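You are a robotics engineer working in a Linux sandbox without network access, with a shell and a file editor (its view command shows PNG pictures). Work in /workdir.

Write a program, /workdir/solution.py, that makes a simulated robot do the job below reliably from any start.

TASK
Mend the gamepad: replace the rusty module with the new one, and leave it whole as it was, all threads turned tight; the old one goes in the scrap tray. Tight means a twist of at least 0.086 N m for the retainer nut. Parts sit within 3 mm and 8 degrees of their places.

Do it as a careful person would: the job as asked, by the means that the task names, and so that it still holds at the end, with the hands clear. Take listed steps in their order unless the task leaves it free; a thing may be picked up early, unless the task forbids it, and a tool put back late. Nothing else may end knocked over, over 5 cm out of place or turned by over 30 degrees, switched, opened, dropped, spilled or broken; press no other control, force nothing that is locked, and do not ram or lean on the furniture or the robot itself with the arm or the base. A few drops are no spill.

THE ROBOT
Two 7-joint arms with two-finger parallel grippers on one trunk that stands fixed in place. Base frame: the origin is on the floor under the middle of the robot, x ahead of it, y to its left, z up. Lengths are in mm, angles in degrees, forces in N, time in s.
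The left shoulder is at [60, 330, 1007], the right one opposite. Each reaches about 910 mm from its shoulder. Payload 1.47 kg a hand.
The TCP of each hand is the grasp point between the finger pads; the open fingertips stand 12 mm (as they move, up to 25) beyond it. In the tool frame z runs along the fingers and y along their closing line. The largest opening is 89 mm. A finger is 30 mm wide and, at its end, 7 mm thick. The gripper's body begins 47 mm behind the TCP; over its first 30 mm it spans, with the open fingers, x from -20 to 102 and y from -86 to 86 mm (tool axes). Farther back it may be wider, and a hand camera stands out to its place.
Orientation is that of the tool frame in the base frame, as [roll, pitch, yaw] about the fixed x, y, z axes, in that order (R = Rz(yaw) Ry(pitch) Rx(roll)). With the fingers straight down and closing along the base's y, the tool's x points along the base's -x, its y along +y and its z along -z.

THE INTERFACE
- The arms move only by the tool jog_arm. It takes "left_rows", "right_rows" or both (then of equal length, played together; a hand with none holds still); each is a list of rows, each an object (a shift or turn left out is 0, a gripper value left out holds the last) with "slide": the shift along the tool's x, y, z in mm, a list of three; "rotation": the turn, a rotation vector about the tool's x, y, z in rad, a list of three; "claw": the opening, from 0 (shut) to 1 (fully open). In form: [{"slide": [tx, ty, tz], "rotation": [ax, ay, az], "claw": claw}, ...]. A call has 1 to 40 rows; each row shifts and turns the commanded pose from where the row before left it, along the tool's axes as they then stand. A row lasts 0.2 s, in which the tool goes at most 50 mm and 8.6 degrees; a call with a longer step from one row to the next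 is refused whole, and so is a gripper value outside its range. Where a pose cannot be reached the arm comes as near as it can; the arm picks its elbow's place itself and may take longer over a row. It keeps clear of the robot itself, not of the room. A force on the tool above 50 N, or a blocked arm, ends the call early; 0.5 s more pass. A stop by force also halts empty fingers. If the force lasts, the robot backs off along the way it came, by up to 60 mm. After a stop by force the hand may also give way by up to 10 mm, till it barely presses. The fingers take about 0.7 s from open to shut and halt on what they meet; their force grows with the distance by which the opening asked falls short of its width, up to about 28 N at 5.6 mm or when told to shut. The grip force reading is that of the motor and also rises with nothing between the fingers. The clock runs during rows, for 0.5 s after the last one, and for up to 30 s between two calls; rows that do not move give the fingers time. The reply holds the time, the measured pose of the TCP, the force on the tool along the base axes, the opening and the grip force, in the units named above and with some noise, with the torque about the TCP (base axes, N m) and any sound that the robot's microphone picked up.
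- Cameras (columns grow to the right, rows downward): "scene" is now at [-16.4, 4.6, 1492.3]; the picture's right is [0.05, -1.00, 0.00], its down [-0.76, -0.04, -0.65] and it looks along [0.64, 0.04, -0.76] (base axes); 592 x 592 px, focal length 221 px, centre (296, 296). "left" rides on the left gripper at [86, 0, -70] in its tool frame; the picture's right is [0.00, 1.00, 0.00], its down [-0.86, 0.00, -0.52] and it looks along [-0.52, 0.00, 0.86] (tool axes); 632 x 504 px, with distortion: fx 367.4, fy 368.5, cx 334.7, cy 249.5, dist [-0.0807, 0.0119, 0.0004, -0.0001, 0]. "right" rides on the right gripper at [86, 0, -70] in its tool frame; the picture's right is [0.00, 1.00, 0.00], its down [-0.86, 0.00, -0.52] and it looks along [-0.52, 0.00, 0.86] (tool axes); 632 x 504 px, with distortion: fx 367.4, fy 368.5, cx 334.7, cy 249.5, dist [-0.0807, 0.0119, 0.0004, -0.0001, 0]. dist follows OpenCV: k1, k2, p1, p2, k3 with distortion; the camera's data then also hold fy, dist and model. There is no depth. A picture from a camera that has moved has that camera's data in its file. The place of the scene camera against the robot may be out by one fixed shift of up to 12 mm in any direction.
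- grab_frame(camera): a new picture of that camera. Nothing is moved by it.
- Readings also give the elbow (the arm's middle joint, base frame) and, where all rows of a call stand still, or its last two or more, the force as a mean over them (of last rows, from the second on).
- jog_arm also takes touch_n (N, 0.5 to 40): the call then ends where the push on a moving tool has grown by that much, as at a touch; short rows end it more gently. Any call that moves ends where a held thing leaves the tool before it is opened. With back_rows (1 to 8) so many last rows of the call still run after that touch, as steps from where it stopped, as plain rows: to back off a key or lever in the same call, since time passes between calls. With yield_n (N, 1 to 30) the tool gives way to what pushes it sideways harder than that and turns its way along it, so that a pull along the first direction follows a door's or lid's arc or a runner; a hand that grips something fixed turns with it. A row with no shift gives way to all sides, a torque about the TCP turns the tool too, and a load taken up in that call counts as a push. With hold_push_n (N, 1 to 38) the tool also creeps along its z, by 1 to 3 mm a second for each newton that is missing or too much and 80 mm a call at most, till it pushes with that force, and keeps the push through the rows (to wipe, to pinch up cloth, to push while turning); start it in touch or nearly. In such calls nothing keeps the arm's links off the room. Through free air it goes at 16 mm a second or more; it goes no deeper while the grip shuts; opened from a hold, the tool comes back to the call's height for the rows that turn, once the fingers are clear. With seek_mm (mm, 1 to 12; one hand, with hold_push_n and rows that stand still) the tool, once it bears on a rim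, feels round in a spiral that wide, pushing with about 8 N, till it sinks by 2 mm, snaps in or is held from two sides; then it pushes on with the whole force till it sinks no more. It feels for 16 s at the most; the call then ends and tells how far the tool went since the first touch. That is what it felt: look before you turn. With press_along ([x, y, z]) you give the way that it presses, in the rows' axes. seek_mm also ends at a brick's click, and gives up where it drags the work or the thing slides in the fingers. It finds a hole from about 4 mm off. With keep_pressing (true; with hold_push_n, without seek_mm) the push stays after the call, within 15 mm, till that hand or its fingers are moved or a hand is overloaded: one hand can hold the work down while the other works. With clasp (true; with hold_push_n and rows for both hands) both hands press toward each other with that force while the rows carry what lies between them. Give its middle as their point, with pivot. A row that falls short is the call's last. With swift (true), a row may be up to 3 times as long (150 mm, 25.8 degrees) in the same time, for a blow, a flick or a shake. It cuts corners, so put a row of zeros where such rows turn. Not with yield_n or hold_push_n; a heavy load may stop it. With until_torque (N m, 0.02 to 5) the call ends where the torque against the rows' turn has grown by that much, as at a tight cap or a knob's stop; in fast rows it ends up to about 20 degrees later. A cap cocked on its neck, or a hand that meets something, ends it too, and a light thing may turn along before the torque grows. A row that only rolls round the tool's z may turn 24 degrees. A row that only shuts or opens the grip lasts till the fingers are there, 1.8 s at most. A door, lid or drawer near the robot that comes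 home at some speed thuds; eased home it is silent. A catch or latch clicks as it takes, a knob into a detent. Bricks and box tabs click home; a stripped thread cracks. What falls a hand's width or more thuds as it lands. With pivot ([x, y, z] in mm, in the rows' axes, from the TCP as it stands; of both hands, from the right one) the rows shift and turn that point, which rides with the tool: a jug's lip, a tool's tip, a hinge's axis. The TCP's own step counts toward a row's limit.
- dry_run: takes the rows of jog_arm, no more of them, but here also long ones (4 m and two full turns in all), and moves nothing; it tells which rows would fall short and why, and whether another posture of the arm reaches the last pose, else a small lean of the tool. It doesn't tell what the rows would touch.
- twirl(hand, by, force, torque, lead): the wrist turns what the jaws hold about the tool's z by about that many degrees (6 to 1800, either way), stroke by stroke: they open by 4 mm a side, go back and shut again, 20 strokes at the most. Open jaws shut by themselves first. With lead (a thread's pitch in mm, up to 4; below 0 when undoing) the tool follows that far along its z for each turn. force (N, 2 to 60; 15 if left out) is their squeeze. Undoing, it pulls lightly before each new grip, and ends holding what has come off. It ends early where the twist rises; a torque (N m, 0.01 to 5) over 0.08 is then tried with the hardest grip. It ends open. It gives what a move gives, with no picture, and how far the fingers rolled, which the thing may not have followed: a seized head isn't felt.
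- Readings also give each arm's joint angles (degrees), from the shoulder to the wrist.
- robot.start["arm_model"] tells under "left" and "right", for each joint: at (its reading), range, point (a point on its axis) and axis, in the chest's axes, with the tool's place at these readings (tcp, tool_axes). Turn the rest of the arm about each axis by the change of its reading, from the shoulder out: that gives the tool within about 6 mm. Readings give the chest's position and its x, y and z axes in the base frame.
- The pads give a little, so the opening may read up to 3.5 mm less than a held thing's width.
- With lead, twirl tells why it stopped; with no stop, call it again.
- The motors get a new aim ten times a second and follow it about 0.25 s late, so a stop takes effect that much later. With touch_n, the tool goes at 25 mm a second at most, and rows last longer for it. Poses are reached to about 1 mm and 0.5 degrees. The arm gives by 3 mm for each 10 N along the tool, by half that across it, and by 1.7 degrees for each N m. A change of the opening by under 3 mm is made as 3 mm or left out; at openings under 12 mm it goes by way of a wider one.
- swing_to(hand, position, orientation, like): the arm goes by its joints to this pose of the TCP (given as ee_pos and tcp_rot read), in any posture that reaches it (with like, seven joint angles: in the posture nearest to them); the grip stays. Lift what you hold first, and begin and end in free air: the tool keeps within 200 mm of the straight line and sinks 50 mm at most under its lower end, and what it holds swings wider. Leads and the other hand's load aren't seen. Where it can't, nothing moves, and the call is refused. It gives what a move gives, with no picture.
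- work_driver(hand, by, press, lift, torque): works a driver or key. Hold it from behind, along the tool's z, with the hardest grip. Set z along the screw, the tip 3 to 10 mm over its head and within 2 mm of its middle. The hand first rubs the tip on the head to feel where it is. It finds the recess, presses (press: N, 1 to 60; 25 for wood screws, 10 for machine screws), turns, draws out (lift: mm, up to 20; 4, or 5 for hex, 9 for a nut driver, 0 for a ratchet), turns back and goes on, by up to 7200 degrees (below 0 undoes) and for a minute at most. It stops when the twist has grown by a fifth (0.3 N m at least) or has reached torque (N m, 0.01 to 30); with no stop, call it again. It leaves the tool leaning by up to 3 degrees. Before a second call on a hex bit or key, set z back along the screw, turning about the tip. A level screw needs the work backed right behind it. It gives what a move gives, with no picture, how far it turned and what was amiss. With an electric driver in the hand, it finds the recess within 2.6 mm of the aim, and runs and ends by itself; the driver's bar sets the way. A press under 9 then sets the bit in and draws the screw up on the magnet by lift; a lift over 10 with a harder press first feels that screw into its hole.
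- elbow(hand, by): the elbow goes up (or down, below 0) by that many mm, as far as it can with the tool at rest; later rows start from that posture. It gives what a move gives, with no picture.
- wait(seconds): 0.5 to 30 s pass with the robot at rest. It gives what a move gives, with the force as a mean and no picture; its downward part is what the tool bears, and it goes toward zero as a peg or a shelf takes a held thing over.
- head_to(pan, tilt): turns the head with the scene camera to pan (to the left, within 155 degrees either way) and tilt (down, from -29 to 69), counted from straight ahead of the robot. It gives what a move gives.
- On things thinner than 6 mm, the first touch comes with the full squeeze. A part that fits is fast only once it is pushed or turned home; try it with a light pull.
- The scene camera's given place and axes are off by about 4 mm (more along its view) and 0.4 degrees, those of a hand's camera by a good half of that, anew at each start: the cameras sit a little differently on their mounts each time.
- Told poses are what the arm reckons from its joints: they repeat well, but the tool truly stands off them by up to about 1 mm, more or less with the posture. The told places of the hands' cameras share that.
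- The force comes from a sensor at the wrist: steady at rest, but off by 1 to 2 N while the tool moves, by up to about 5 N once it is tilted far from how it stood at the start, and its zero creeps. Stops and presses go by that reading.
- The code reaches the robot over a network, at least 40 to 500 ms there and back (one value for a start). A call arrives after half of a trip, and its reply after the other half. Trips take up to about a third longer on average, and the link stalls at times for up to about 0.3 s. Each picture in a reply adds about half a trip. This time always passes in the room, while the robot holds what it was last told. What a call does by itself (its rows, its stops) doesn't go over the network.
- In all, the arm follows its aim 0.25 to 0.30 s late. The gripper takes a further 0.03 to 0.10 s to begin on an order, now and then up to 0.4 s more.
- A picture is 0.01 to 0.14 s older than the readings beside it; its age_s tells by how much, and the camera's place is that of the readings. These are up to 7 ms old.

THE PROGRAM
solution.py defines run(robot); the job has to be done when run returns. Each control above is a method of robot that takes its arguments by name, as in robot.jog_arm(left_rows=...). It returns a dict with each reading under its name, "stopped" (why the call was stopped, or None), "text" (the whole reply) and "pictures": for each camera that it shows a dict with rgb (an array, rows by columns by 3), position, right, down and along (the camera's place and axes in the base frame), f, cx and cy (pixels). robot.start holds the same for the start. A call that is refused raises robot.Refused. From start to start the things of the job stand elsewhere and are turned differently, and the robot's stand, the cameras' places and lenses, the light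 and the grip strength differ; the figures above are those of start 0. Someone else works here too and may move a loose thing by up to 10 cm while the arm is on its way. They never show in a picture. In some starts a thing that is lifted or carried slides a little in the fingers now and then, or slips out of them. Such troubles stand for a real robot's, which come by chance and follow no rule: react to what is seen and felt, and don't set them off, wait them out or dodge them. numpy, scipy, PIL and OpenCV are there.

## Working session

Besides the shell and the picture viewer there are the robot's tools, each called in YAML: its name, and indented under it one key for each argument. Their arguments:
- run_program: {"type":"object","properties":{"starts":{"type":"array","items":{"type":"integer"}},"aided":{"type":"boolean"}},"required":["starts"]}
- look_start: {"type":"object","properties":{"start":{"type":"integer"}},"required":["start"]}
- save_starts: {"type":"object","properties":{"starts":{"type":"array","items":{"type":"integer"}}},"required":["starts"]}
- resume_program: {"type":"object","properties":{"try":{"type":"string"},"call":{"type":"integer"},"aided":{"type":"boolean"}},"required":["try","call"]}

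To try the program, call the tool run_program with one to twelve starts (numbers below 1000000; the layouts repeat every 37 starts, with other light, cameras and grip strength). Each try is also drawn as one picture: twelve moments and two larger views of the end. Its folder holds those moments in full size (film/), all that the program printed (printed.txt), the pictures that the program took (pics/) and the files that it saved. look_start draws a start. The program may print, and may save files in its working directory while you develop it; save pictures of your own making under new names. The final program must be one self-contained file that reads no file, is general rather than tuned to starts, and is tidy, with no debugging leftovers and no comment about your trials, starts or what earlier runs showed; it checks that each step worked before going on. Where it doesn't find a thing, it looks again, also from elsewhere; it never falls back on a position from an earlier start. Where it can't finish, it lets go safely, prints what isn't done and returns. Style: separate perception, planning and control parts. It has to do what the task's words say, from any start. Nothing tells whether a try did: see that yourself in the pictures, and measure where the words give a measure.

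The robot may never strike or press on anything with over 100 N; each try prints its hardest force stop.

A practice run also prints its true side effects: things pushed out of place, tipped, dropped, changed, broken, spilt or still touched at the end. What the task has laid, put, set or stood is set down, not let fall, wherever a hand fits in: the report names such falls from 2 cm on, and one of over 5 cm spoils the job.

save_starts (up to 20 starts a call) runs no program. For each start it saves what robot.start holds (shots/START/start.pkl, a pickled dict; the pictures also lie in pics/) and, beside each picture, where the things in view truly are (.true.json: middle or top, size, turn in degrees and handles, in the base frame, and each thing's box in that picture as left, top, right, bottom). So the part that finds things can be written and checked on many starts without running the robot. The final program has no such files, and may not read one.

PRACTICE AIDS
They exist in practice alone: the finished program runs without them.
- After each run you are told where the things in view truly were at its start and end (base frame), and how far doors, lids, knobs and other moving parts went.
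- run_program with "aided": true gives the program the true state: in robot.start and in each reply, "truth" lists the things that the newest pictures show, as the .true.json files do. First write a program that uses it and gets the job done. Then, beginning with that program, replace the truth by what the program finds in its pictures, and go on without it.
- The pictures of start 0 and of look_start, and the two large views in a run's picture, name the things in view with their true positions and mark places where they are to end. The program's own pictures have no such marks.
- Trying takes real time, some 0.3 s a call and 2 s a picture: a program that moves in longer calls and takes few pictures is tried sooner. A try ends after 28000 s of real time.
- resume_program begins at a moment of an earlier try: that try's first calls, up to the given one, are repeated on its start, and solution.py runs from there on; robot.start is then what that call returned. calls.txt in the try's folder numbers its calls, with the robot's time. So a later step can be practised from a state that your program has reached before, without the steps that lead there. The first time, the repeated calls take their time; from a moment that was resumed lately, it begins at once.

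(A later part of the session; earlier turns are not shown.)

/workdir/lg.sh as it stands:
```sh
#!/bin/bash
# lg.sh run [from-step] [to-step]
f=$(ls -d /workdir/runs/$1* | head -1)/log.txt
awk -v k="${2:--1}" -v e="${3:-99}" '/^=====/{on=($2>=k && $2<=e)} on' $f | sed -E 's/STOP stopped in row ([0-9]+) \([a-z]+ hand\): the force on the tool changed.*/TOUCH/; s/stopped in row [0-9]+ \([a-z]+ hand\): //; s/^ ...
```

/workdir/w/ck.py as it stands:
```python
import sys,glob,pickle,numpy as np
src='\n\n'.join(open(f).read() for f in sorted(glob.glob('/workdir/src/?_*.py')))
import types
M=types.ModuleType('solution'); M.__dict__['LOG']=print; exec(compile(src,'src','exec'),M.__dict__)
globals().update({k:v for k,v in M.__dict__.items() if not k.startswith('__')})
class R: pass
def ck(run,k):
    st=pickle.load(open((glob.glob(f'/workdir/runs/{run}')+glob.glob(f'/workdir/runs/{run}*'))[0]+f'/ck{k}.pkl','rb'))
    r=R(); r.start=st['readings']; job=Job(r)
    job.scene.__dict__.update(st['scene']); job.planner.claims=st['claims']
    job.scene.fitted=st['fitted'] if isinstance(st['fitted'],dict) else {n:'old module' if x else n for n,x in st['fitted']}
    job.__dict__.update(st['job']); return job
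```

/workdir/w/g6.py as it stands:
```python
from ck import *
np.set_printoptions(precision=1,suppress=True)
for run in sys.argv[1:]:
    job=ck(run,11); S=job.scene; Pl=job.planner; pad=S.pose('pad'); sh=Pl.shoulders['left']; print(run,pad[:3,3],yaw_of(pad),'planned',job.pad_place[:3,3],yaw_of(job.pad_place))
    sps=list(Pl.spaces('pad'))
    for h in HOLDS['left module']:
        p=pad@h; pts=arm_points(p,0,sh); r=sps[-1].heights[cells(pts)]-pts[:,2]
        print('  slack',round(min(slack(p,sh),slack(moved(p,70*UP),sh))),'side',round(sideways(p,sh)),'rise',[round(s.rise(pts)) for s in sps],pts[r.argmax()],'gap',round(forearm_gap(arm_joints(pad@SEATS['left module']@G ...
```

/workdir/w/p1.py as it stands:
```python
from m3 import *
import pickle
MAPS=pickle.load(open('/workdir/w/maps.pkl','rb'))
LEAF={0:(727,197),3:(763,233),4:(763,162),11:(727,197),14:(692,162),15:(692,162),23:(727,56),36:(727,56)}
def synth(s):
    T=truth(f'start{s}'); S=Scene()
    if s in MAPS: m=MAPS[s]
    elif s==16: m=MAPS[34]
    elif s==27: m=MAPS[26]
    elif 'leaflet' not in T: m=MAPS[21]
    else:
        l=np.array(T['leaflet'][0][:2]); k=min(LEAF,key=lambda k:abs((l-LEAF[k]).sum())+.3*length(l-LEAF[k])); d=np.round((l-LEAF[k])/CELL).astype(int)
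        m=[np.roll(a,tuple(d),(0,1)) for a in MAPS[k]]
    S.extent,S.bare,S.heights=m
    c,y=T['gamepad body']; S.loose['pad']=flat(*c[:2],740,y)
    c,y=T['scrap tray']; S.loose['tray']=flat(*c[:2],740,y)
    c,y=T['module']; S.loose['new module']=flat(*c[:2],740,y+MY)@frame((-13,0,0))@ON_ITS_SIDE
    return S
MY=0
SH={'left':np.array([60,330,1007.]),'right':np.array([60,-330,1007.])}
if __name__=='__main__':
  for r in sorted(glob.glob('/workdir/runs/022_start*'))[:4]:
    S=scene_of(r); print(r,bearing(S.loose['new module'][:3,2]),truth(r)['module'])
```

```bash
cd /workdir/w && python3 g6.py 051_start26 051_start35 051_start31 051_start1; cd ..; ./lg.sh 051_start1 11 11 | head -60
```

```text
051_start26 [525.5  -5.  739.2] -62.34771429972715 planned [524.   -4.  739.2] -69.06455901047798
  slack 336 side 60 rise [19, 17, 15] [390.5  27.3 749.4] gap 213
  slack 353 side 46 rise [19, 12, 10] [386.7  24.6 754.7] gap 219
  slack 359 side 22 rise [17, -14, -14] [400.8  86.7 749.4] gap 220
  slack 356 side -4 rise [47, 39, 21] [340.3 200.  843.1] gap 220
  slack 359 side -30 rise [128, 128, 125] [355.  267.3 877.5] gap 232
051_start35 [614.7 -62.4 739.5] -96.24626012401912 planned [612.  -60.  739.5] -97.66005593243295
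  slack 245 side -1 rise [-12, -14, -14] [534.1  62.  749.7] gap 210
  slack 246 side -16 rise [3, -9, -14] [532.8  59.  749.7] gap 219
  slack 239 side -38 rise [19, 17, 10] [572.3  89.9 755. ] gap 246
  slack 213 side -58 rise [19, 17, 15] [566.3  84.  749.7] gap 265
  slack 172 side -75 rise [19, 17, 15] [578.1  88.7 749.7] gap 269
051_start31 [ 643.7 -157.1  740.8] -100.15316273558773 planned [ 644.  -156.   740.8] -104.63976172592294
  slack 171 side 1 rise [19, 17, 15] [561.9 -41.8 751. ] gap 209
  slack 171 side -13 rise [19, 17, 15] [564.2 -36.6 751. ] gap 219
  slack 163 side -34 rise [14, 12, 10] [564.2 -29.7 756.3] gap 252
  slack 140 side -54 rise [22, 16, 5] [602.1 197.6 902.1] gap 272
  slack 100 side -71 rise [112, 106, 105] [676.1 195.3 902.1] gap 281
051_start1 [585.5 -12.9 739.4] -77.50619948480815 planned [588.  -12.  739.4] -80.82512794604926
  slack 304 side 28 rise [37, 29, 7] [463.6  53.6 749.6] gap 220
  slack 304 side 12 rise [32, 30, 2] [459.3  52.  754.9] gap 216
  slack 304 side -12 rise [-14, -14, -14] [489.1 108.3 749.6] gap 219
  slack 302 side -36 rise [3, -9, -14] [506.4 120.7 749.6] gap 239
  slack 280 side -56 rise [19, 17, 15] [526.3 128.3 749.6] gap 254
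===== 11 scrap the rusty module call 231
232 go>order R [501.4 -620.1 982.4] F [-0.9 0.5 0.3] Mz -0.01 w 88.8  q [-4 12 -33 101 7 68 -38] el 1284
233 swing>order L [589.7 190.7 1165.4] F [-2.4 0.9 -1.4] Mz 0.34 w 0.0  q [-5 5 -6 109 83 87 157] el 1295
234 go>order L [457.6 25.9 848.5] F [-1.3 0.3 -0.3] Mz 0.15 w 0.0  q [8 10 19 138 101 38 129] el 1287
235 go>order L [535.4 61.8 789.4] F [-0.3 0.4 -0.3] Mz 0.01 w 0.0  q [10 23 14 129 136 29 108] el 1256
236 go>order R [586.6 17.7 833.5] F [0.2 0.1 -0.2] Mz -0.01 w 28.7  q [43 40 -14 83 10 58 105] el 1198
    see pad [585.7 -12.8 739.4] -77.5 share 0.85 [0.2 0.1 0. ]
238 go>order L [535.6 62.4 778.5] F [-0.3 -0.1 -0.1] Mz 0.05 w 0.0  
239 lower>order L [535.1 62.7 775.6] F [-0.8 0.5 0.3] Mz 0.04 w 0.0 TOUCH
MISHAP the left hand did not find the pad
241 grip>order R [586.5 18.8 833.7] F [-0.4 0.0 -0.3] Mz -0.01 w 38.9  
242 shift>order R [586.0 18.6 864.5] F [-0.2 0.2 0.1] Mz -0.02 w 38.9  
243 go>order R [500.0 -620.4 980.0] F [-0.5 0.0 0.3] Mz -0.02 w 38.9  q [-3 12 -33 102 7 68 -38] el 1284
244 go>order L [455.5 24.4 835.1] F [-1.4 0.3 -0.5] Mz 0.16 w 0.0  q [7 12 20 138 102 37 126] el 1283
245 go>order L [592.5 192.5 1165.0] F [-2.6 0.5 -1.4] Mz 0.37 w 0.0  q [-13 5 2 108 83 86 157] el 1294
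246 swing>order L [560.1 449.5 1110.2] F [-0.2 -0.1 0.6] Mz 0.0 w 0.0  q [-16 8 3 84 0 88 -88] el 1290
247 go>order R [585.5 -13.5 879.0] F [-0.5 0.1 0.0] Mz -0.02 w 88.4  q [29 32 2 87 -1 61 -109] el 1226
    see pad [585.7 -12.9 739.4] -77.5 share 0.83 [-0.  -0.1  0. ]
249 go>order R [501.3 -619.2 980.2] F [-0.4 0.4 0.9] Mz -0.02 w 88.4  q [-1 13 -36 102 8 68 -39] el 1283
250 swing>order L [589.7 190.8 1165.8] F [-2.4 0.6 -1.5] Mz 0.35 w 0.0  q [-11 4 0 109 83 86 157] el 1295
251 go>order L [457.5 24.0 849.3] F [-1.5 0.3 -0.5] Mz 0.18 w 0.0  q [9 10 18 138 101 38 129] el 1287
252 go>order L [536.0 62.2 788.8] F [-0.5 0.1 0.0] Mz 0.05 w 0.0  q [11 24 13 129 135 29 109] el 1255
253 go>order R [584.2 19.4 832.3] F [-0.5 0.3 -0.1] Mz -0.01 w 29.0  q [45 40 -15 84 11 58 105] el 1199
    see pad [585.8 -12.6 739.4] -77.5 share 0.88 [0.1 0.3 0. ]
255 go>order L [535.2 61.7 778.6] F [-0.7 0.4 -0.2] Mz 0.05 w 0.0  
256 settle>order L [535.3 62.9 777.8] F [-0.3 0.3 -0.1] Mz 0.01 w 0.0  
257 lower>order L [535.2 62.5 775.6] F [-0.5 0.3 -0.1] Mz 0.03 w 0.0 TOUCH
MISHAP the left hand did not find the pad
259 grip>order R [584.3 19.3 832.4] F [-1.0 0.2 0.0] Mz -0.01 w 39.3  
260 shift>order R [584.5 19.0 864.2] F [-0.2 0.4 -0.3] Mz -0.01 w 39.3  
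261 go>order R [498.6 -620.3 980.3] F [-0.8 0.1 0.1] Mz -0.01 w 39.3  q [-2 12 -34 102 8 68 -39] el 1284
262 go>order L [456.7 25.3 835.4] F [-1.4 -0.4 -0.3] Mz 0.18 w 0.0  q [7 12 19 138 103 38 125] el 1283
263 go>order L [590.8 192.4 1165.9] F [-2.5 0.8 -1.5] Mz 0.34 w 0.0  q [-12 5 1 109 83 86 157] el 1295
264 swing>order L [560.0 449.7 1110.5] F [-0.1 0.0 0.8] Mz -0.01 w 0.0  q [-16 8 2 84 0 88 -88] el 1290
265 go>order R [586.4 -12.5 877.6] F [-0.3 0.3 -0.1] Mz -0.02 w 88.8  q [30 33 1 86 -1 61 -110] el 1224
    see pad [585.6 -12.9 739.4] -77.5 share 0.83 [-0.2 -0.3  0. ]
267 go>order R [497.6 -620.3 977.4] F [-0.3 0.5 0.4] Mz -0.02 w 88.8  q [1 13 -38 103 9 68 -40] el 1284
268 swing>order L [590.1 190.9 1165.5] F [-2.6 0.7 -1.3] Mz 0.36 w 0.0  q [-11 5 -1 109 83 86 156] el 1295
269 go>order L [455.6 24.9 850.0] F [-1.4 0.4 -0.2] Mz 0.15 w 0.0  q [9 9 17 139 100 38 130] el 1288
270 go>order L [535.5 62.0 788.7] F [-0.5 0.3 0.2] Mz 0.02 w 0.0  q [12 23 13 129 135 30 109] el 1256
271 go>order R [591.2 16.8 835.1] F [-0.7 0.5 0.0] Mz -0.01 w 28.7  q [45 41 -16 82 12 58 104] el 1196
    see pad [585.7 -12.7 739.4] -77.6 share 0.9 [0.1 0.2 0. ]
273 go>order L [535.4 62.9 778.8] F [-0.4 0.0 -0.2] Mz 0.04 w 0.0  
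274 settle>order L [535.6 61.7 777.8] F [-0.4 0.1 0.1] Mz 0.03 w 0.0  
275 settle>order L [535.5 61.7 777.9] F [-0.5 -0.1 0.0] Mz 0.05 w 0.0  
276 settle>order L [535.5 63.0 779.0] F [-0.4 0.2 0.1] Mz 0.02 w 0.0  
277 settle>order L [534.3 63.0 777.7] F [-0.5 0.2 0.0] Mz 0.03 w 0.0  
278 lower>order L [535.0 62.2 775.7] F [-0.8 0.4 0.4] Mz 0.04 w 0.0 TOUCH
MISHAP the left hand did not find the pad
280 grip>order R [591.1 16.9 834.8] F [-0.6 0.5 0.1] Mz -0.01 w 38.9  
281 shift>order R [591.4 17.6 864.4] F [-0.8 0.8 0.4] Mz -0.02 w 38.9  
282 go>order R [499.8 -620.2 979.0] F [-1.1 0.5 0.2] Mz -0.02 w 38.9  q [-2 13 -35 102 8 68 -39] el 1284
283 go>order L [459.3 25.9 835.3] F [-1.6 0.2 0.2] Mz 0.18 w 0.0  q [8 12 18 138 102 38 126] el 1282
284 go>order L [589.1 192.5 1166.1] F [-2.4 0.3 -1.3] Mz 0.35 w 0.0  q [-12 4 0 109 83 86 157] el 1295
285 swing>order L [560.1 450.6 1109.7] F [-0.4 0.0 0.7] Mz -0.01 w 0.0  q [-15 8 2 83 0 88 -88] el 1289
286 go>order R [583.2 -12.5 876.2] F [-0.1 0.2 -0.1] Mz -0.01 w 88.8  q [30 32 1 88 -1 60 -110] el 1227
    see pad [585.6 -12.8 739.4] -77.5 share 0.8 [-0.1 -0.1  0. ]
288 go>order R [499.6 -620.8 979.6] F [-0.4 0.5 0.0] Mz -0.01 w 88.8  q [-2 12 -35 102 8 68 -39] el 1284
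289 swing>order L [590.4 190.6 1165.9] F [-2.5 0.4 -1.1] Mz 0.36 w 0.0  q [-10 5 -1 109 83 86 157] el 1295
290 go>order L [456.6 24.0 849.0] F [-1.5 0.2 -0.1] Mz 0.17 w 0.0  q [10 10 17 138 101 38 129] el 1287
```

```bash
cd /workdir && cat src/c_see.py
```

```text
# ======================================================================================
# Perception
# ======================================================================================

COLOURS = np.array([paint[0] for paint in PAINTS.values()], float)
SPREADS = [swing ** 2 * np.outer(colour, colour) + glare ** 2 + 60 * np.eye(3)
           for colour, swing, glare in PAINTS.values()]


def edge_filters():
    """For each pair of paints, the mix of colour channels that tells them apart best."""
    mixes, clear = np.zeros((len(COLOURS),) * 2 + (3,)), np.zeros((len(COLOURS),) * 2, bool)
    for a, b in np.ndindex(clear.shape):
        if a != b and PAINT['unsure'] not in (a, b):
            mix = np.linalg.solve(SPREADS[a] + SPREADS[b], COLOURS[a] - COLOURS[b])
            contrast = mix @ (COLOURS[a] - COLOURS[b])
            mixes[a, b], clear[a, b] = mix / contrast, contrast > 3
    return mixes, clear


MIXES, CLEAR = edge_filters()


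class View:
    """One picture with its camera; `hands` and `around` list (shape, pose) of what else it shows."""

    def __init__(self, picture, hands=(), gain=1.0):
        self.rgb = np.asarray(picture['rgb'], np.float32) * np.float32(gain)
        axes = np.c_[picture['right'], picture['down'], picture['along']]
        self.told = frame(picture['position'], Rotation.from_matrix(axes).as_matrix())
        self.pose = self.told
        self.lens = np.array([[picture['f'], 0, picture['cx']],
                              [0, picture.get('fy', picture['f']), picture['cy']], [0, 0, 1.0]])
        self.warp = np.array(picture.get('dist', np.zeros(5)), float)
        self.hands, self.around = list(hands), list(hands)

    def mount(self, error):
        """Apply the camera's mounting error: a shift and a turn in its own axes."""
        self.pose = self.told @ frame(error[:3], Rotation.from_rotvec(np.radians(error[3:])).as_matrix())
        return self

    @property
    def eye(self):
        return self.pose[:3, 3]

    def project(self, points):
        local = (np.asarray(points, float) - self.eye) @ self.pose[:3, :3]
        x, y = (np.clip(local[..., k] / np.maximum(local[..., 2], 1e-3), -2, 2) for k in (0, 1))
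        k1, k2, p1, p2, k3 = self.warp
        r = x * x + y * y
        gain = 1 + r * (k1 + r * (k2 + r * k3))
        bent = np.stack([x * gain + 2 * p1 * x * y + p2 * (r + 2 * x * x),
                         y * gain + 2 * p2 * x * y + p1 * (r + 2 * y * y)], -1)
        return bent * np.diag(self.lens)[:2] + self.lens[:2, 2]

    def rays(self, pixels):
        plane = cv2.undistortPoints(np.asarray(pixels, float).reshape(-1, 1, 2), self.lens, self.warp)
        rays = np.c_[plane.reshape(-1, 2), np.ones(len(plane))] @ self.pose[:3, :3].T
        return rays / np.linalg.norm(rays, axis=1, keepdims=True)

    def holds(self, pixels, margin=4):
        size = np.array(self.rgb.shape[1::-1])
        return ((pixels > margin) & (pixels < size - 1 - margin)).all(-1)

    def sample(self, pixels, image=None):
        grid = np.asarray(pixels, np.float32).reshape(len(pixels), -1, 2)
        values = cv2.remap(self.rgb if image is None else image, grid, None, cv2.INTER_LINEAR,
                           borderMode=cv2.BORDER_REPLICATE)
        return values.reshape(pixels.shape[:-1] + values.shape[2:])

    def cast(self, things, rays):
        depth, paint = np.full(len(rays), np.inf), np.full(len(rays), PAINT['wood'])
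        for shape, pose in things:
            own_depth, own_paint = shape.cast(carry(inverse(pose), self.eye), rays @ pose[:3, :3])
            nearer = own_depth < depth
            depth[nearer], paint[nearer] = own_depth[nearer], own_paint[nearer]
        return depth, paint

    def covered(self, things, margin):
        """Mask of the pixels that the things cover, grown by a margin."""
        mask = np.zeros(self.rgb.shape[:2], np.uint8)
        for shape, pose in things:
            for low, high, _, _ in shape.solids:
                points = carry(pose, np.vstack([low, high]))
                if ((points - self.eye) @ self.pose[:3, 2] > 5).all():
                    cv2.fillConvexPoly(mask, cv2.convexHull(self.project(points).round().astype(np.int32)), 1)
        return cv2.dilate(mask, np.ones((2 * margin + 1,) * 2, np.uint8)) > 0

    def on_level(self, pixels, height):
        rays = self.rays(pixels)
        return self.eye + rays * (height - self.eye[2]) / np.minimum(rays[:, 2:], -0.05)

    def surfaces(self):
        """Masks of bare wood and of paper; the carpet is told from wood by its pile."""
        red, green, blue = np.log(cv2.GaussianBlur(self.rgb, (0, 0), 1.5) + 5).transpose(2, 0, 1)
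        shade = np.log(self.rgb.mean(2) + 5)
        ripple = np.abs(cv2.GaussianBlur(shade, (0, 0), 1.3) - cv2.GaussianBlur(shade, (0, 0), 3))
        smooth = cv2.medianBlur(np.clip(ripple * 4000, 0, 255).astype(np.uint8), 15) < 65
        plain = smooth & (np.abs(red - 2 * green + blue) < 0.22)
        return plain & (red - blue > 0.38) & (red > np.log(55)), (red - blue < 0.25) & (green > np.log(90))

    @cached_property
    def paints(self):
        """The likeliest paint of each pixel."""
        names = [number for name, number in PAINT.items() if name not in ('cream', 'mirror', 'unsure')]
        rgb = cv2.GaussianBlur(self.rgb, (0, 0), 0.8)
        costs = [(((rgb - COLOURS[k]) @ np.linalg.inv(SPREADS[k])) * (rgb - COLOURS[k])).sum(2)
                 + np.linalg.slogdet(SPREADS[k])[1] for k in names]
        paints = np.take(names, np.argmin(costs, 0))
        return np.where(paints == PAINT['shade'], PAINT['wood'], paints)


class Edges:
    """The edges that a shape at a pose should show in a view, and where they are really seen."""

    def __init__(self, view, shape, pose, most=900):
        self.view = view
        points, tangents = shape.contour(carry(inverse(pose), view.eye))
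        points, tangents = points[::1 + len(points) // most], tangents[::1 + len(points) // most]
        pixels = view.project(carry(pose, points))
        along = view.project(carry(pose, points + 0.2 * tangents)) - pixels
        normals = along[:, ::-1] * (1, -1) / (np.linalg.norm(along, axis=1, keepdims=True) + 1e-9)
        probes = pixels[:, None] + np.array([-2.2, -0.3, 0.3, 2.2])[:, None] * normals[:, None]
        depth, paint = view.cast(view.around + [(shape, pose)], view.rays(probes))
        depth, paint = depth.reshape(-1, 4), paint.reshape(-1, 4)
        own = np.linalg.norm(carry(pose, points) - view.eye, axis=1)
        keep = (view.holds(pixels) & CLEAR[paint[:, 2], paint[:, 1]]
                & (paint[:, 0] == paint[:, 1]) & (paint[:, 2] == paint[:, 3])
                & (depth[:, 1:3].max(1) > own - 0.6))
        self.points, self.normals = points[keep], normals[keep]
        self.mixes = MIXES[paint[keep, 2], paint[keep, 1]]

    def __len__(self):
        return len(self.points)

    def scores(self, pose, shifts, gap):
        """How well the picture shows these edges with the shape shifted by each of the shifts."""
        pixels = self.view.project(carry(pose, self.points) + shifts[:, None])
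        step = self.view.sample(pixels + gap * self.normals) - self.view.sample(pixels - gap * self.normals)
        return (np.clip((step * self.mixes).sum(-1), -0.3, 0.8) * self.view.holds(pixels)).mean(1)

    def seek(self, pose, reach):
        """Look along each normal, `reach` pixels either way, for the best edge."""
        pixels = self.view.project(carry(pose, self.points))
        offsets = np.arange(-reach - 3, reach + 3.01, 0.5)
        profile = self.view.sample(pixels[:, None] + offsets[:, None] * self.normals[:, None])
        slope = ndimage.gaussian_filter1d((profile * self.mixes[:, None]).sum(-1), 1.8, order=1) * 2
        peak = (slope[:, 1:-1] >= slope[:, :-2]) & (slope[:, 1:-1] > slope[:, 2:])
        merit = peak * np.minimum(slope[:, 1:-1], 0.25) * np.exp(-(offsets[1:-1] / reach) ** 2)
        best, rows = merit.argmax(1) + 1, np.arange(len(pixels))
        before, at, after = (slope[rows, best + k] for k in (-1, 0, 1))
        fine = np.clip(0.25 * (before - after) / np.minimum(before - 2 * at + after, -1e-6), -0.5, 0.5)
        self.found = pixels + (offsets[best] + fine)[:, None] * self.normals
        self.weights = np.clip((at - 0.04) / 0.08, 0, 1) * peak[rows, best - 1]

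    def misses(self, pose):
        return ((self.view.project(carry(pose, self.points)) - self.found) * self.normals).sum(1)

    def agreeing(self, pose):
        return (np.abs(self.misses(pose)) < 1.0) & (self.weights > 0.3)


def nudged(pose, change):
    """The pose shifted by x, y, turned about the upright, then raised and tipped, as far as given."""
    x, y, yaw, z, roll, pitch = np.r_[change, np.zeros(6 - len(change))]
    turn = Rotation.from_rotvec(np.radians([roll, pitch, yaw])).as_matrix()
    return frame(pose[:3, 3] + (x, y, z), turn @ pose[:3, :3])


def refine(views, shape, pose, freedoms=3, reaches=(5, 3, 2)):
    """Fit a shape's edges in the views; gives the pose and the share of its edges that were seen."""
    for reach in reaches:
        sets = [edges for edges in (Edges(view, shape, pose) for view in views) if len(edges)]
        if sum(map(len, sets)) < 12:
            return pose, 0.0
        for edges in sets:
            edges.seek(pose, reach)

        def misses(change):
            trial = nudged(pose, change)
            return np.concatenate([edges.misses(trial) * edges.weights for edges in sets] + [0.05 * change])

        pose = nudged(pose, least_squares(misses, np.zeros(freedoms), loss='cauchy', f_scale=reach / 4).x)
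    return pose, float(np.concatenate([edges.agreeing(pose) for edges in sets]).mean())


def sweep(view, shape, pose, span, step):
    """The best-matching pose on a level grid round a guess, with its score."""
    edges = Edges(view, shape, pose, 350)
    if len(edges) < 12:
        return pose, 0.0
    ticks = np.arange(-np.ceil(span / step), np.ceil(span / step) + 1) * step
    shifts = np.array([(x, y, 0) for x in ticks for y in ticks])
    scores = edges.scores(pose, shifts, max(2.0, 0.7 * step * view.lens[0, 0] / length(pose[:3, 3] - view.eye)))
    return moved(pose, shifts[scores.argmax()]), scores.max()


def candidates(view, shape, rest, paint, symmetry, allowed):
    """Fits (merit, pose, share) of the shape, resting as in `rest`, where the view shows its paint."""
    centre = carry(rest, shape.centre(paint))
    size = view.lens[0, 0] * shape.radius / (view.eye[2] - centre[2])
    mask = (view.paints == PAINT[paint]) & ~view.covered(view.around, 2)
    _, _, stats, pixels = cv2.connectedComponentsWithStats(mask.astype(np.uint8))
    areas, places = stats[:, cv2.CC_STAT_AREA] / size ** 2, view.on_level(np.nan_to_num(pixels), centre[2])
    likely = (areas > (0.02 if paint == 'green' else 0.15)) & (areas < 5) & allowed[cells(places)]
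    step = np.clip(shape.radius / 16, 1.5, 5)
    turns = np.arange(0, symmetry or 1, min(15, 700 / shape.radius))
    for blob in [k for k in np.argsort(-areas) if k and likely[k]][:3]:
        pose, score = max((sweep(view, shape, flat(*places[blob], turn) @ moved(rest, -centre), 7 * step, step)
                           for turn in turns), key=lambda found: found[1])
        if score > 0.2:
            pose, share = refine([view], shape, pose, reaches=(8, 5, 3, 2))
            yield score + share, pose, share


VAGUE = [PAINT['mirror'], PAINT['unsure']]
LIKENESS = np.eye(len(PAINTS))
for one, other in (('black', 'grey'), ('grey', 'steel'), ('green', 'board'), ('brass', 'rust'), ('cream', 'steel')):
    LIKENESS[PAINT[one], PAINT[other]] = LIKENESS[PAINT[other], PAINT[one]] = 0.6


class Leftover:
    """For a coarse grid of a view's rays, how much better each paint would explain them than the known things do."""

    def __init__(self, view, scene, step=4):
        seen = view.paints[::step, ::step]
        self.view, self.step, self.size = view, step, seen.shape
        pixels = np.indices(self.size)[::-1].reshape(2, -1).T * step
        self.rays = view.rays(pixels)
        self.depth, known = view.cast(view.around, self.rays)
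        known[np.isinf(self.depth) & ~scene.bare[cells(view.on_level(pixels, scene.top))]] = PAINT['unsure']
        explained = np.where(np.isin(known, VAGUE), 0.8, LIKENESS[seen.ravel(), known])[:, None]
        self.gains = LIKENESS[seen.ravel()] - explained
        self.gains[:, VAGUE] = 0.5 * (1 - explained)

    def votes(self, shape, points):
        """How much unexplained paint of the shape shows round each of the points."""
        clues = self.gains[:, np.setdiff1d(shape.paints, VAGUE)].max(1).clip(0).reshape(self.size)
        pixels = self.view.project(points)
        blur = 5 * self.view.lens[0, 0] / (self.view.eye[2] - points[..., 2].mean()) / self.step
        nodes = np.moveaxis(pixels[..., ::-1], -1, 0) / self.step
        return self.view.holds(pixels) * ndimage.map_coordinates(ndimage.gaussian_filter(clues, blur), nodes, order=1)

    def near(self, point, radius):
        """A few hundred of the rays that pass near a point, with their depths and gains."""
        picks = np.flatnonzero(np.linalg.norm(np.cross(self.rays, point - self.view.eye), axis=1) < radius)
        picks = np.random.default_rng(0).permutation(picks)[:600]
        return self.view, self.rays[picks], self.depth[picks], self.gains[picks]


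def tumbled(samples, shape, point, floor):
    """The pose in any attitude near a point that best explains the samples of the views."""
    def posed(guess):
        return frame(point + guess[:3], Rotation.from_rotvec(guess[3:]).as_matrix()) @ frame(-shape.middle)

    def misfit(guess):
        pose = posed(guess)
        return 10 * max(0.0, floor - 1 - carry(pose, shape.corners)[:, 2].min()) - explains(samples, shape, pose)[0].sum()

    span = 0.7 * shape.radius + 4
    return posed(differential_evolution(misfit, [(-span, span)] * 2 + [(-16, 16)] + [(-np.pi, np.pi)] * 3,
                                        maxiter=70, popsize=12, seed=0, polish=False).x)


def explains(samples, shape, pose):
    """The gains of the sampled rays that would meet a shape at this pose, and the paints that they would meet."""
    found = []
    for view, rays, depth, gains in samples:
        own, paint = view.cast([(shape, pose)], rays)
        found.append(np.c_[gains[np.arange(len(own)), paint], paint][own < depth + 3])
    return np.vstack(found).T


def merit(leftovers, shape, pose):
    """How much of a shape's paint at this pose is otherwise unexplained, plus how many of its edges show; up to 2."""
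    gains, paints = explains([one.near(carry(pose, shape.middle), shape.radius) for one in leftovers], shape, pose)
    gains, agreeing = gains[~np.isin(paints, VAGUE)], [np.empty(0)]
    for edges in filter(len, (Edges(one.view, shape, pose) for one in leftovers)):
        edges.seek(pose, 2)
        agreeing.append(edges.agreeing(pose))
    return gains.sum() / (len(gains) + 15) + np.concatenate(agreeing).sum() / (sum(map(len, agreeing)) + 40)


MOUNT_ERRORS = np.array([2.5, 2.5, 4.0, 0.25, 0.25, 0.25])


def calibrate(views, shape, pose, mount):
    """Fit the camera's mounting error together with the pose of a shape seen from several sides."""
    for reach in (12, 8, 5, 3, 2):
        sets = [Edges(view.mount(mount), shape, pose, 600) for view in views]
        for edges in sets:
            edges.seek(pose, reach)

        def misses(guess):
            trial = nudged(pose, guess[6:])
            for view in views:
                view.mount(guess[:6])
            prior = np.tile(0.1 * guess[:6] / MOUNT_ERRORS, 400)
            return np.concatenate([edges.misses(trial) * edges.weights for edges in sets] + [prior])

        best = least_squares(misses, np.r_[mount, 0, 0, 0], loss='cauchy', f_scale=reach / 4).x
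        mount, pose = best[:6], nudged(pose, best[6:])
    for view in views:
        view.mount(mount)
    return mount, pose, min(edges.agreeing(pose).mean() for edges in sets)


CELL, CORNER, CELLS = 4.0, np.array([100.0, -700.0]), (260, 320)
LEAFLET_WIDTH, LEAFLET_HEIGHT = 420.0, 270.0


def cells(points, zoom=1):
    """Indices into the maps of the bench."""
    index = np.clip(((points[..., :2] - CORNER) / CELL * zoom + 0.5).astype(int), 0, np.multiply(CELLS, zoom) - 1)
    return index[..., 0], index[..., 1]


def filled(mask):
    points = cv2.convexHull(cv2.findNonZero(mask.astype(np.uint8)))
    return cv2.fillConvexPoly(np.zeros(mask.shape, np.uint8), points, 1) > 0


def grown(image, radius):
    size = 2 * int(round(radius / CELL)) + 1
    return cv2.dilate(image.astype(np.float32), cv2.getStructuringElement(cv2.MORPH_ELLIPSE, (size, size)))


def map_bench(views, top, things=()):
    """Maps of the bench: its extent, where it is bare, and the height of the leaflets on it."""
    places = np.dstack([np.indices(CELLS).transpose(1, 2, 0) * CELL + CORNER, np.full(CELLS, top)])
    seen, wood, paper = np.zeros((3,) + CELLS)
    for view in views:
        pixels = view.project(places)
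        layers = view.sample(pixels, np.dstack([*view.surfaces(), view.covered(view.around, 10)]).astype(np.float32))
        shown = view.holds(pixels) & (layers[..., 2] < 0.5)
        seen, wood, paper = seen + shown, wood + shown * layers[..., 0], paper + shown * layers[..., 1]
    labels, _ = ndimage.label(ndimage.binary_opening(wood > 0.4 * seen, iterations=3))
    if not labels.any():
        raise Trouble('no bench is in sight')
    extent = labels == 1 + np.bincount(labels.ravel())[1:].argmax()
    for shape, pose in things:
        extent[cells(carry(pose, shape.corners))] = True
    extent = filled(extent)
    bare = extent & ~ndimage.binary_opening((seen > 0) & (wood < 0.5), iterations=1)
    labels, _ = ndimage.label(ndimage.binary_opening(paper > 0.6 * seen, iterations=1) & ~extent)
    beside = np.isin(labels, np.setdiff1d(labels[grown(extent, 30) > 0], 0))
    labels, count = ndimage.label(grown(beside, 20))
    tall = np.zeros(CELLS, bool)
    for label in range(1, count + 1):
        if (beside & (labels == label)).sum() * CELL ** 2 > 3000:
            tall |= filled(beside & (labels == label))
    return extent, bare, stand_heights(places, extent, tall)


def stand_heights(places, extent, tall):
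    """The job's leaflet stands first in its row and leans well back; the others may show their steep backs."""
    depth, nearest = ndimage.distance_transform_edt(~extent, CELL, return_indices=True)
    feet = extent & (grown(tall, 16) > 0)
    if not feet.any():
        return np.zeros(CELLS)
    own = np.linalg.norm(places[tuple(nearest)] - max(places[feet], key=lambda foot: foot[1] - foot[0]), axis=2) < LEAFLET_WIDTH
    return (tall & feet[tuple(nearest)]) * np.minimum(LEAFLET_HEIGHT, depth * np.where(own, 2.0, 4.5))


class Scene:
    """What is believed about the things on the bench, kept up to date from the views."""

    def __init__(self):
        self.top, self.mount, self.gain = 740.0, np.zeros(6), np.ones(3, np.float32)
        self.extent, self.bare, self.heights = np.ones(CELLS, bool), np.ones(CELLS, bool), np.zeros(CELLS)
        self.fitted = {seat: seat for seat in SEATS}
        self.loose = {}

    def shape(self, name, pose=None):
        if name == 'pad':
            return assembly(tuple(self.fitted.items()))
        pose = self.loose.get(name, np.eye(4)) if pose is None else pose
        return LYING_MODULE if name == 'new module' and pose[2, 0] < -0.9 else KINDS[kind(name)][0]

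    def pose(self, name):
        return self.loose['pad'] @ SEATS[name] if name in self.fitted else self.loose[name]

    def loosen(self, seat):
        """Note that the part of this seat is no longer fast in it; gives its name."""
        pose, name = self.pose(seat), self.fitted.pop(seat)
        self.loose[name] = pose
        return name

    def fit(self, name, seat):
        self.fitted[seat] = name
        del self.loose[name]

    def seat_under(self, name):
        """The empty seat that a loose part is sitting in, or None."""
        part = inverse(self.pose('pad')) @ self.pose(name)
        return next((seat for seat, pose in SEATS.items() if seat not in self.fitted and name.endswith(kind(seat))
                     and apart(part, pose)[0] < PROUD[kind(seat)] + 1.5 and tilt_of(part) < 20), None)

    def stands(self, name):
        """Whether a loose thing stands upright on the bench itself."""
        return tilt_of(self.loose[name]) < 2 and abs(self.loose[name][2, 3] - self.top) < 1

    def in_tray(self, name):
        middle = carry(inverse(self.pose('tray')) @ self.pose(name), self.shape(name).middle)
        return bool((np.abs(middle) < (46, 31, 30)).all())

    def things(self, *but):
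        return [(self.shape(name), pose) for name, pose in self.loose.items() if name not in but]

    def stage(self, views, *but):
        for view in views:
            view.around = view.hands + self.things(*but)

    def balance(self, views):
        """Take the colour cast and the brightness from the wood of the bench."""
        wood = np.vstack([view.rgb[view.surfaces()[0]] for view in views])
        if len(wood):
            change = (COLOURS[PAINT['wood']] / np.median(wood, 0)).astype(np.float32)
            self.gain = self.gain * change
            for view in views:
                view.rgb *= change

    def chart(self, views):
        self.stage(views)
        self.extent, self.bare, self.heights = map_bench(views, self.top, self.things())

    def level(self, top):
        self.loose = {name: moved(pose, (top - self.top) * UP) for name, pose in self.loose.items()}
        self.top = top

    def track(self, view, name):
        """Update a thing that is at or near its known place; tells whether the view shows it there."""
        self.stage([view], name)
        shape, known = self.shape(name), self.loose[name]
        freedoms = 3 if self.mount.any() else 4
        pose, share = refine([view], shape, known, freedoms)
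        if share < 0.7 or apart(pose, known)[0] > 1.5:
            other = refine([view], shape, sweep(view, shape, known, 14, 1.5)[0], freedoms, (8, 5, 3, 2))
            pose, share = max((pose, share), other, key=lambda found: found[1])
        # The turn of a round thing does not show, nor does that of the rusty module, which is as brown as the bench.
        if name == 'old module' or not KINDS[kind(name)][2]:
            pose = frame(pose[:3, 3], known[:3, :3])
        return self.accept(name, moved(pose, (known - pose)[2, 3] * UP), share)

    def rest_fits(self, views, name):
        """Fits (merit, pose, share) of a thing that rests anywhere on the bench in the views."""
        self.stage(views, name)
        _, paint, symmetry = KINDS[kind(name)]
        paint = 'board' if name == 'pad' and 'shell' not in self.fitted else paint
        rests = [(np.eye(4), symmetry)] + [(ON_ITS_SIDE, 360)] * name.endswith('module')
        allowed = (grown(self.extent, 40) > 0) & (self.heights < 60)
        return [fit for rest, symmetry in rests for view in views
                for fit in candidates(view, self.shape(name, rest), moved(rest, self.top * UP), paint, symmetry, allowed)]

    def search(self, views, name):
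        found = self.rest_fits(views, name)
        return bool(found) and self.accept(name, *max(found, key=lambda fit: fit[0])[1:])

    def recognise(self, view, name):
        return name in self.loose and self.track(view, name) or self.search([view], name)

    def leftovers(self, views, name):
        """What the views show besides the other things, whose places are brought up to date first."""
        for other in [other for other in self.loose if other != name]:
            self.stage(views, name, other)
            pose, share = refine(views, self.shape(other), self.loose[other], reaches=(10, 5, 3, 2))
            if share > 0.65 and apart(pose, self.loose[other])[0] < 12:
                self.loose[other] = pose
        self.stage(views, name)
        return [Leftover(view, self) for view in views]

    def clues(self, leftovers, name):
        """The few points over the bench where several views show paint of a lost part."""
        spots = np.argwhere((grown(self.bare, 8) > 0) & (self.heights < 20)) * CELL + CORNER
        points = np.vstack([np.c_[spots, np.full(len(spots), self.top + height)] for height in range(4, 64, 5)])
        votes = np.sort([leftover.votes(self.shape(name), points) for leftover in leftovers], 0)[-4:-1].sum(0)
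        least = max(0.1, 0.5 * votes.max())
        for _ in range(3):
            if votes.max() > least:
                yield points[votes.argmax()]
                votes[np.linalg.norm(points - points[votes.argmax()], axis=1) < self.shape(name).radius + 25] = 0

    def guesses(self, views, leftovers, name):
        """Poses that a lost part may have: at rest on the bench, or in any attitude and on top of anything."""
        shape = KINDS[kind(name)][0]
        for _, pose, _ in sorted(self.rest_fits(views, name), key=lambda fit: -fit[0])[:4]:
            yield pose
        for point in self.clues(leftovers, name):
            pose = tumbled([one.near(point, 1.7 * shape.radius + 4) for one in leftovers], shape, point, self.top)
            yield from (pose, overturned(shape, pose))

    def spot(self, views, name):
        """Look in views from all round for a part that may have fallen anyhow; tells whether they show it."""
        leftovers, best = self.leftovers(views, name), (0.8, None)
        for guess in self.guesses(views, leftovers, name):
            for bonus, pose in self.variants(views, name, guess):
                best = max(best, (bonus + merit(leftovers, self.shape(name, pose), pose), pose), key=lambda fit: fit[0])
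                LOG('      spot', name, carry(pose, self.shape(name).middle).round(), round(tilt_of(pose)), bonus, round(merit(leftovers, self.shape(name, pose), pose), 2))
            if best[0] > 1.55:
                break
        if best[1] is not None:
            self.loose[name] = self.cross_way_up(views, best[1]) if name == 'cross' else best[1]
        return best[1] is not None

    def cross_way_up(self, views, pose):
        """Only its dark socket tells the cross's underside; on its side, it is taken to face as it did before."""
        spots = carry(pose, np.c_[[0, 7, -7, 0, 0], [0, 0, 0, 7, -7], np.full(5, 10)])
        shades = np.array([view.sample(view.project(spots)).mean(1) for view in views])
        socket = np.median(shades[:, 0] / np.median(shades[:, 1:], 1)) < 0.6
        wrong = socket if tilt_of(pose) < 50 else pose[:3, 2] @ self.loose['cross'][:3, 2] < 0
        return overturned(CROSS, pose) if wrong else pose

    def variants(self, views, name, pose):
        """A guess as it is, fitted freely, and fitted flat on the bench, each with a bonus for being likely."""
        shape = KINDS[kind(name)][0]
        if name in ('bar', 'nut', 'cross') and pose[2, 2] < 0:
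            pose = overturned(shape, pose)
        pose = min((pose @ turn for turn in turns(name)), key=lambda pose: round(pose[2, 0], 1))
        free = refine(views, self.shape(name, pose), pose, 6, (8, 5, 3, 2))[0]
        yield from ((0, pose), (0, free))
        rest = ON_ITS_SIDE if name.endswith('module') and tilt_of(free) > 45 else np.eye(4)
        level = flat(0, 0, self.top, bearing(free[:3, :3] @ rest[0, :3])) @ rest
        shift = carry(free, shape.middle) - carry(level, shape.middle)
        if abs(shift[2]) < 5 and apart(level, free)[1] < 30:
            yield 0.15, refine(views, self.shape(name, level), moved(level, shift * (1, 1, 0)))[0]

    def accept(self, name, pose, share):
        if share > (0.3 if name == 'tray' else 0.45):
            self.loose[name] = pose
            return True
        return False
```

```bash
cd /workdir && R=$(ls -d tries/051_start26 runs/051_start26 2>/dev/null; find / -maxdepth 3 -name "051_start26" 2>/dev/null | head -1); echo $R; cat lg.sh; for s in 26 31 35 1; do echo == $s; ./lg.sh 051_start$s 2 10 | grep -E "=====|see pad" | awk '{ if ($1=="=====") printf "\n%s:", $2; else printf " %s", $6 }'; echo; done
```

```text
runs/051_start26 /workdir/runs/051_start26
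#!/bin/bash
# lg.sh run [from-step] [to-step]
f=$(ls -d /workdir/runs/$1* | head -1)/log.txt
awk -v k="${2:--1}" -v e="${3:-99}" '/^=====/{on=($2>=k && $2<=e)} on' $f | sed -E 's/STOP stopped in row ([0-9]+) \([a-z]+ hand\): the force on the tool changed.*/TOUCH/; s/stopped in row [0-9]+ \([a-z]+ hand\): //; s/^([0-9]+) [a-z_>]*>([a-z_]+>[a-z_]+) /\1 \2 /; s/ t [0-9.]+ / /; s/, / /g; s/([0-9]\.[0-9]{2})[0-9]+/\1/g' | grep -v -e 'PIC$' -e '>settle' -e '^  *File' -e '^  *[~^]' | cut -c1-${W:-150}
== 26

2: 7.3
3:
4: -69.3 -69.2
5: -69.1
6: -69.1
7: -69.1 -69.1
8: -69.4 -62.5
9: -62.4
10: -62.3
== 31

2: 740.8]
3:
4: 740.8] 740.8]
5: 740.8]
6: 740.8]
7: 740.8] 740.8]
8: 740.8] 740.8]
9: 740.8]
10: 740.8]
== 35

2: 739.5]
3:
4: -97.6 -97.6
5: -97.4
6: -97.5
7: -97.5 -97.6
8: -97.4 -96.4
9: -96.2 -96.4
10: -96.2
== 1

2: -7.0
3:
4: -81.0 -80.9
5: -80.8
6: -80.9
7: -80.9 -81.0
8: -80.7 -77.6
9: -77.6
10: -77.5
```

```bash
cd /workdir && W=170 ./lg.sh 051_start26 8 8 | head -40; grep -n "stand\|went\|nut" runs/051_start26/*.txt | grep -v log.txt | head; for r in runs/04[5-9]* runs/05*; do [ -f $r/log.txt ] && echo $r $(sed -n '/===== 8 /,/===== 9 /p' $r/log.txt | grep "see pad" | sed -E 's/.*\] (-?[0-9.]+) share.*/\1/' | tr '\n' ' '); done | awk 'NF>2{print $1, $NF-$2}' | tr '\n' ';'
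```

```text
===== 8 unscrew the nut call 150
151 go>order R [496.0 -619.0 980.1] F [0.5 0.6 -0.3] Mz -0.01 w 72.1  q [-1 11 -36 103 7 67 -38] el 1286
152 go>order L [428.2 169.2 946.4] F [-0.6 0.0 -0.1] Mz 0.0 w 0.0  q [8 -28 35 165 -113 40 152] el 1285
153 go>order L [487.3 670.6 1166.3] F [-0.7 -0.1 -0.4] Mz 0.0 w 0.0  q [-30 4 19 109 -84 88 114] el 1295
154 swing>order L [559.9 450.0 1110.5] F [-0.7 -0.4 0.0] Mz -0.01 w 0.0  q [-19 8 7 83 -1 88 -88] el 1289
155 go>order R [530.7 -1.6 850.3] F [0.6 0.3 -0.9] Mz -0.03 w 24.0  q [46 27 -12 101 8 53 130] el 1243
    see pad [525.7  -4.4 739.2] -69.4 share 0.72 [1.1 0.6 0. ]
157 lower>order R [535.0 -1.7 800.0] F [1.1 0.6 -1.0] Mz -0.01 w 24.0  
158 settle>order R [533.8 -0.9 799.2] F [0.4 0.7 -0.6] Mz -0.02 w 24.0  
159 grip>order R [533.5 -0.6 799.4] F [-0.6 0.7 0.1] Mz -0.01 w 16.5  
      TRUE load nut off(tool) [ 1.1  0.1 -1.6] tilt 0 yaw -168.0 at [532.0 -1.0 778.0]
160 unscrew>order R [533.6 -1.4 799.6] F [0.2 0.4 -2.1] Mz -0.04 w 15.7  
      TRUE load nut off(tool) [-0.1  1.4  0.1] tilt 0 yaw -168.0 at [532.0 -1.0 777.0]
161 unscrew>order R [533.4 -0.9 800.3] F [0.5 0.6 -0.6] Mz -0.02 w 24.0  
      TRUE load nut off(tool) [ 0.8 -0.2 -1.1] tilt 0 yaw 102.0 at [533.0 -1.0 778.0]
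162 unscrew>order R [534.4 -1.0 800.1] F [0.6 0.2 -2.1] Mz -0.02 w 15.7  
      TRUE load nut off(tool) [-0.3  0.8 -0.3] tilt 0 yaw 102.0 at [533.0 0.0 778.0]
163 unscrew>order R [534.0 0.1 800.9] F [0.4 0.7 -1.1] Mz -0.03 w 24.0  
      TRUE load nut off(tool) [-1.2  0.  -2.8] tilt 0 yaw 12.0 at [534.0 -2.0 779.0]
164 unscrew>order R [533.4 -2.0 799.4] F [0.3 0.2 -2.5] Mz -0.01 w 15.7  
      TRUE load nut off(tool) [-1.  -1.6 -2.3] tilt 0 yaw 12.0 at [535.0 -1.0 779.0]
165 unscrew>order R [533.2 -1.2 799.9] F [0.7 0.4 -0.9] Mz -0.03 w 24.0  
      TRUE load nut off(tool) [-1.1  0.1 -1.5] tilt 0 yaw -78.0 at [534.0 -1.0 779.0]
166 unscrew>order R [533.5 -1.1 800.7] F [0.9 0.9 -0.4] Mz -0.03 w 15.7  
167 unscrew>order R [533.3 -0.7 801.2] F [0.6 0.4 -0.3] Mz -0.04 w 24.0  
      TRUE load nut off(tool) [-1.2 -0.1 -4.2] tilt 0 yaw -168.0 at [534.0 -1.0 780.0]
168 unscrew>order R [533.4 -0.8 799.0] F [0.1 0.0 -2.6] Mz -0.02 w 15.7  
      TRUE load nut off(tool) [-0.6  0.4 -1.9] tilt 0 yaw -168.0 at [534.0 -1.0 780.0]
169 unscrew>order R [534.2 -1.3 801.3] F [0.7 0.7 -0.2] Mz -0.02 w 24.0  
      TRUE load nut off(tool) [-0.4  0.1 -4.2] tilt 0 yaw 102.0 at [533.0 0.0 784.0]
      TRUE moved gamepad body [526.0 -4.0 766.0] -> [525.0 -4.0 770.0] -67.0 tilt 0
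      TRUE moved retainer bar [534.0 -1.0 770.0] -> [533.0 0.0 774.0] -67.0 tilt 0
      TRUE new place module [544.0 -28.0 778.0] -67.0 tilt 0
      TRUE moved rusty module [522.0 27.0 774.0] -> [521.0 28.0 778.0] -67.0 tilt 0
170 unscrew>order R [533.1 -0.1 803.0] F [0.6 0.2 -3.2] Mz -0.02 w 15.7  
      TRUE moved gamepad body [525.0 -4.0 770.0] -> [524.0 -4.0 766.0] -67.0 tilt 0
      TRUE moved rusty module [521.0 28.0 778.0] -> [521.0 27.0 774.0] -67.0 tilt 0
171 unscrew>order R [532.9 0.4 799.8] F [0.8 0.5 -0.2] Mz -0.03 w 24.0  
172 unscrew>order R [534.0 -1.5 803.3] F [0.5 0.7 -2.9] Mz -0.02 w 15.7  
173 unscrew>order R [534.0 -1.3 800.6] F [0.8 0.9 -0.2] Mz -0.02 w 24.0  
runs/051_start26/printed.txt:7:FAILED step 11 scrap the rusty module Trouble('it went wrong again and again')
runs/047_start13 0.3;runs/047_start24 0.8;runs/048_start16 2.3;runs/048_start21 0.9;runs/048_start24 1.2;runs/048_start26 2.2;runs/048_start34 1.7;runs/048_start4 5.3;runs/048_start7 3.1;runs/050_start21 2;runs/050_start24 1;runs/050_start26 1.5;runs/050_start27 5;runs/050_start7 3.2;runs/051_start1 3.1;runs/051_start16 3.3;runs/051_start22 0.7;runs/051_start26 6.9;runs/051_start31 4.3;runs/051_start34 4.2;runs/051_start35 1;runs/051_start4 2.9;
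```

```bash
cd /workdir/w && cat ck.py && cat p3.py | head -80
```

```text
import sys,glob,pickle,numpy as np
src='\n\n'.join(open(f).read() for f in sorted(glob.glob('/workdir/src/?_*.py')))
import types
M=types.ModuleType('solution'); M.__dict__['LOG']=print; exec(compile(src,'src','exec'),M.__dict__)
globals().update({k:v for k,v in M.__dict__.items() if not k.startswith('__')})
class R: pass
def ck(run,k):
    st=pickle.load(open((glob.glob(f'/workdir/runs/{run}')+glob.glob(f'/workdir/runs/{run}*'))[0]+f'/ck{k}.pkl','rb'))
    r=R(); r.start=st['readings']; job=Job(r)
    job.scene.__dict__.update(st['scene']); job.planner.claims=st['claims']
    job.scene.fitted=st['fitted'] if isinstance(st['fitted'],dict) else {n:'old module' if x else n for n,x in st['fitted']}
    job.__dict__.update(st['job']); return job
"""whole job, kinematics only"""
from p1 import *
import ck as CK
M=CK.M
base=CK.ck('047_start16',3).readings
M.LOG=lambda *a:None
class MArm(M.Arm):
    def put(s,p):
        old=s.pose; s.readings[s.side+'_ee_pos']=p[:3,3].copy(); s.readings[s.side+'_tcp_rot']=Rotation.from_matrix(p[:3,:3]).as_euler('xyz',degrees=True)
        s.readings[s.side+'_elbow']=arm_joints(p,s.shoulder)[2]; q=list(s.readings[s.side+'_joint angles']); q[6]=M.wrist_roll(p,s.shoulder)-175; s.readings[s.side+'_joint angles']=q; s.readings['stopped']=None
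    def play(s,rows,**k):
        p=s.pose; ST['rows']+=len(rows)
        for r in rows:
            p=p@frame(r.get('slide',(0,0,0)),Rotation.from_rotvec(r.get('rotation',(0,0,0))).as_matrix())
            if 'claw' in r: s.readings[s.side+'_width']=r['claw']*89
            sl=M.slack(p,s.shoulder)
            if sl<ST['slack'][0]: ST['slack']=(round(sl),ST['step'],s.side)
            o=ST['job'].holder if s.side=='right' else ST['job'].worker
            g=M.forearm_gap(arm_joints(p,s.shoulder),arm_joints(o.pose,o.shoulder))
            if g<ST['gap'][0]: ST['gap']=(round(g),ST['step'],s.side)
            ST['z']=max(ST['z'],(round(p[2,3]),ST['step'],s.side)) if ST['step']>1 and s.side=='right' else ST['z']
        s.put(p)
    def lower(s,goal,beyond=0.,slow=3.): s.put(goal); return beyond>0
    def press(s): s.pressing=-UP; s.sounds='snap'
    def let_up(s):
        if s.pressing is not None: s.pressing=None; s.shift(10*UP)
    def pull(s,l): s.shift(6*UP); return True
    def raise_elbow(s,w): pass
    def swing(s,g): s.put(g)
    def tug(s): return True
class MJob(M.Job):
    def look(s): s.follow_load()
    def locate(s,n): return True
    def check_load(s): pass
    def find(s,n): list(s.look_round(*carry(s.scene.pose(n),s.scene.shape(n).middle)[:2]))
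    def take(s,name,grip):
        s.worker.put(s.scene.pose(name)@grip.pose); s.readings['right_width']=grip.width; s.load=M.Load(name,inverse(grip.pose),grip)
    def set_down(s,pose):
        n=s.load.name; super().set_down(pose); p=s.scene.loose[n]
        if tilt_of(p)<60 and n!='old module': s.scene.loose[n]=flat(*p[:2,3],s.scene.top,yaw_of(p))
    def survey(s):
        s.holder.put(s.RESTS['left']); s.readings['left_width']=0; list(s.overview())
    def gauge(s):
        g=s.planner.bare_spot(); s.travel(s.worker,moved(g,40*UP),0); list(s.look_round(*carry(s.scene.pose('pad'),(0,10,0))[:2])); s.home=s.scene.pose('pad')
    def unscrew(s):
        s.send_holder_home(); s.take('nut',s.reach_for('nut',lambda:s.nut_grip(-135,28))); s.worker.play(M.rolling(-270)); s.loosened('nut'); s.lift_off(s.worker.pose); s.park()
    def screw_on(s):
        s.offer('nut','nut'); s.seated('nut'); s.reach_for('nut',lambda:s.nut_grip(135,29))
    def find_rust(s):
        s.travel(s.worker,moved(s.scene.pose('pad')@SEATS['bar']@grip_for('bar').pose,90*UP),89); s.rusty=RUSTY; s.scene.fitted[RUSTY]='old module'; s.planner.to_pull={RUSTY}
M.Arm=MArm; M.Scene.track=lambda s,v,n:True
RUSTY='right module' if 'R' in sys.argv else 'left module'
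for s in [int(a) for a in sys.argv[1:] if a.isdigit()] or range(37):
    r=CK.R(); r.start={**base,'left_wrist_force':np.zeros(3),'right_wrist_force':np.zeros(3)}; job=MJob(r); job.scene.__dict__.update(synth(s).__dict__); t=time.time()
    ST=dict(rows=0,slack=(999,),gap=(999,),z=(0,),job=job,step=0); out=''
    try:
        for k,(text,step) in enumerate(job.steps()): ST['step']=k; step()
    except M.Trouble as e: out=f'TROUBLE {k} {e}'
    print(s,'rows',ST['rows'],'slack',ST['slack'],'gap',ST['gap'],'z',ST['z'],f'{time.time()-t:.0f}s',out,flush=True)
```

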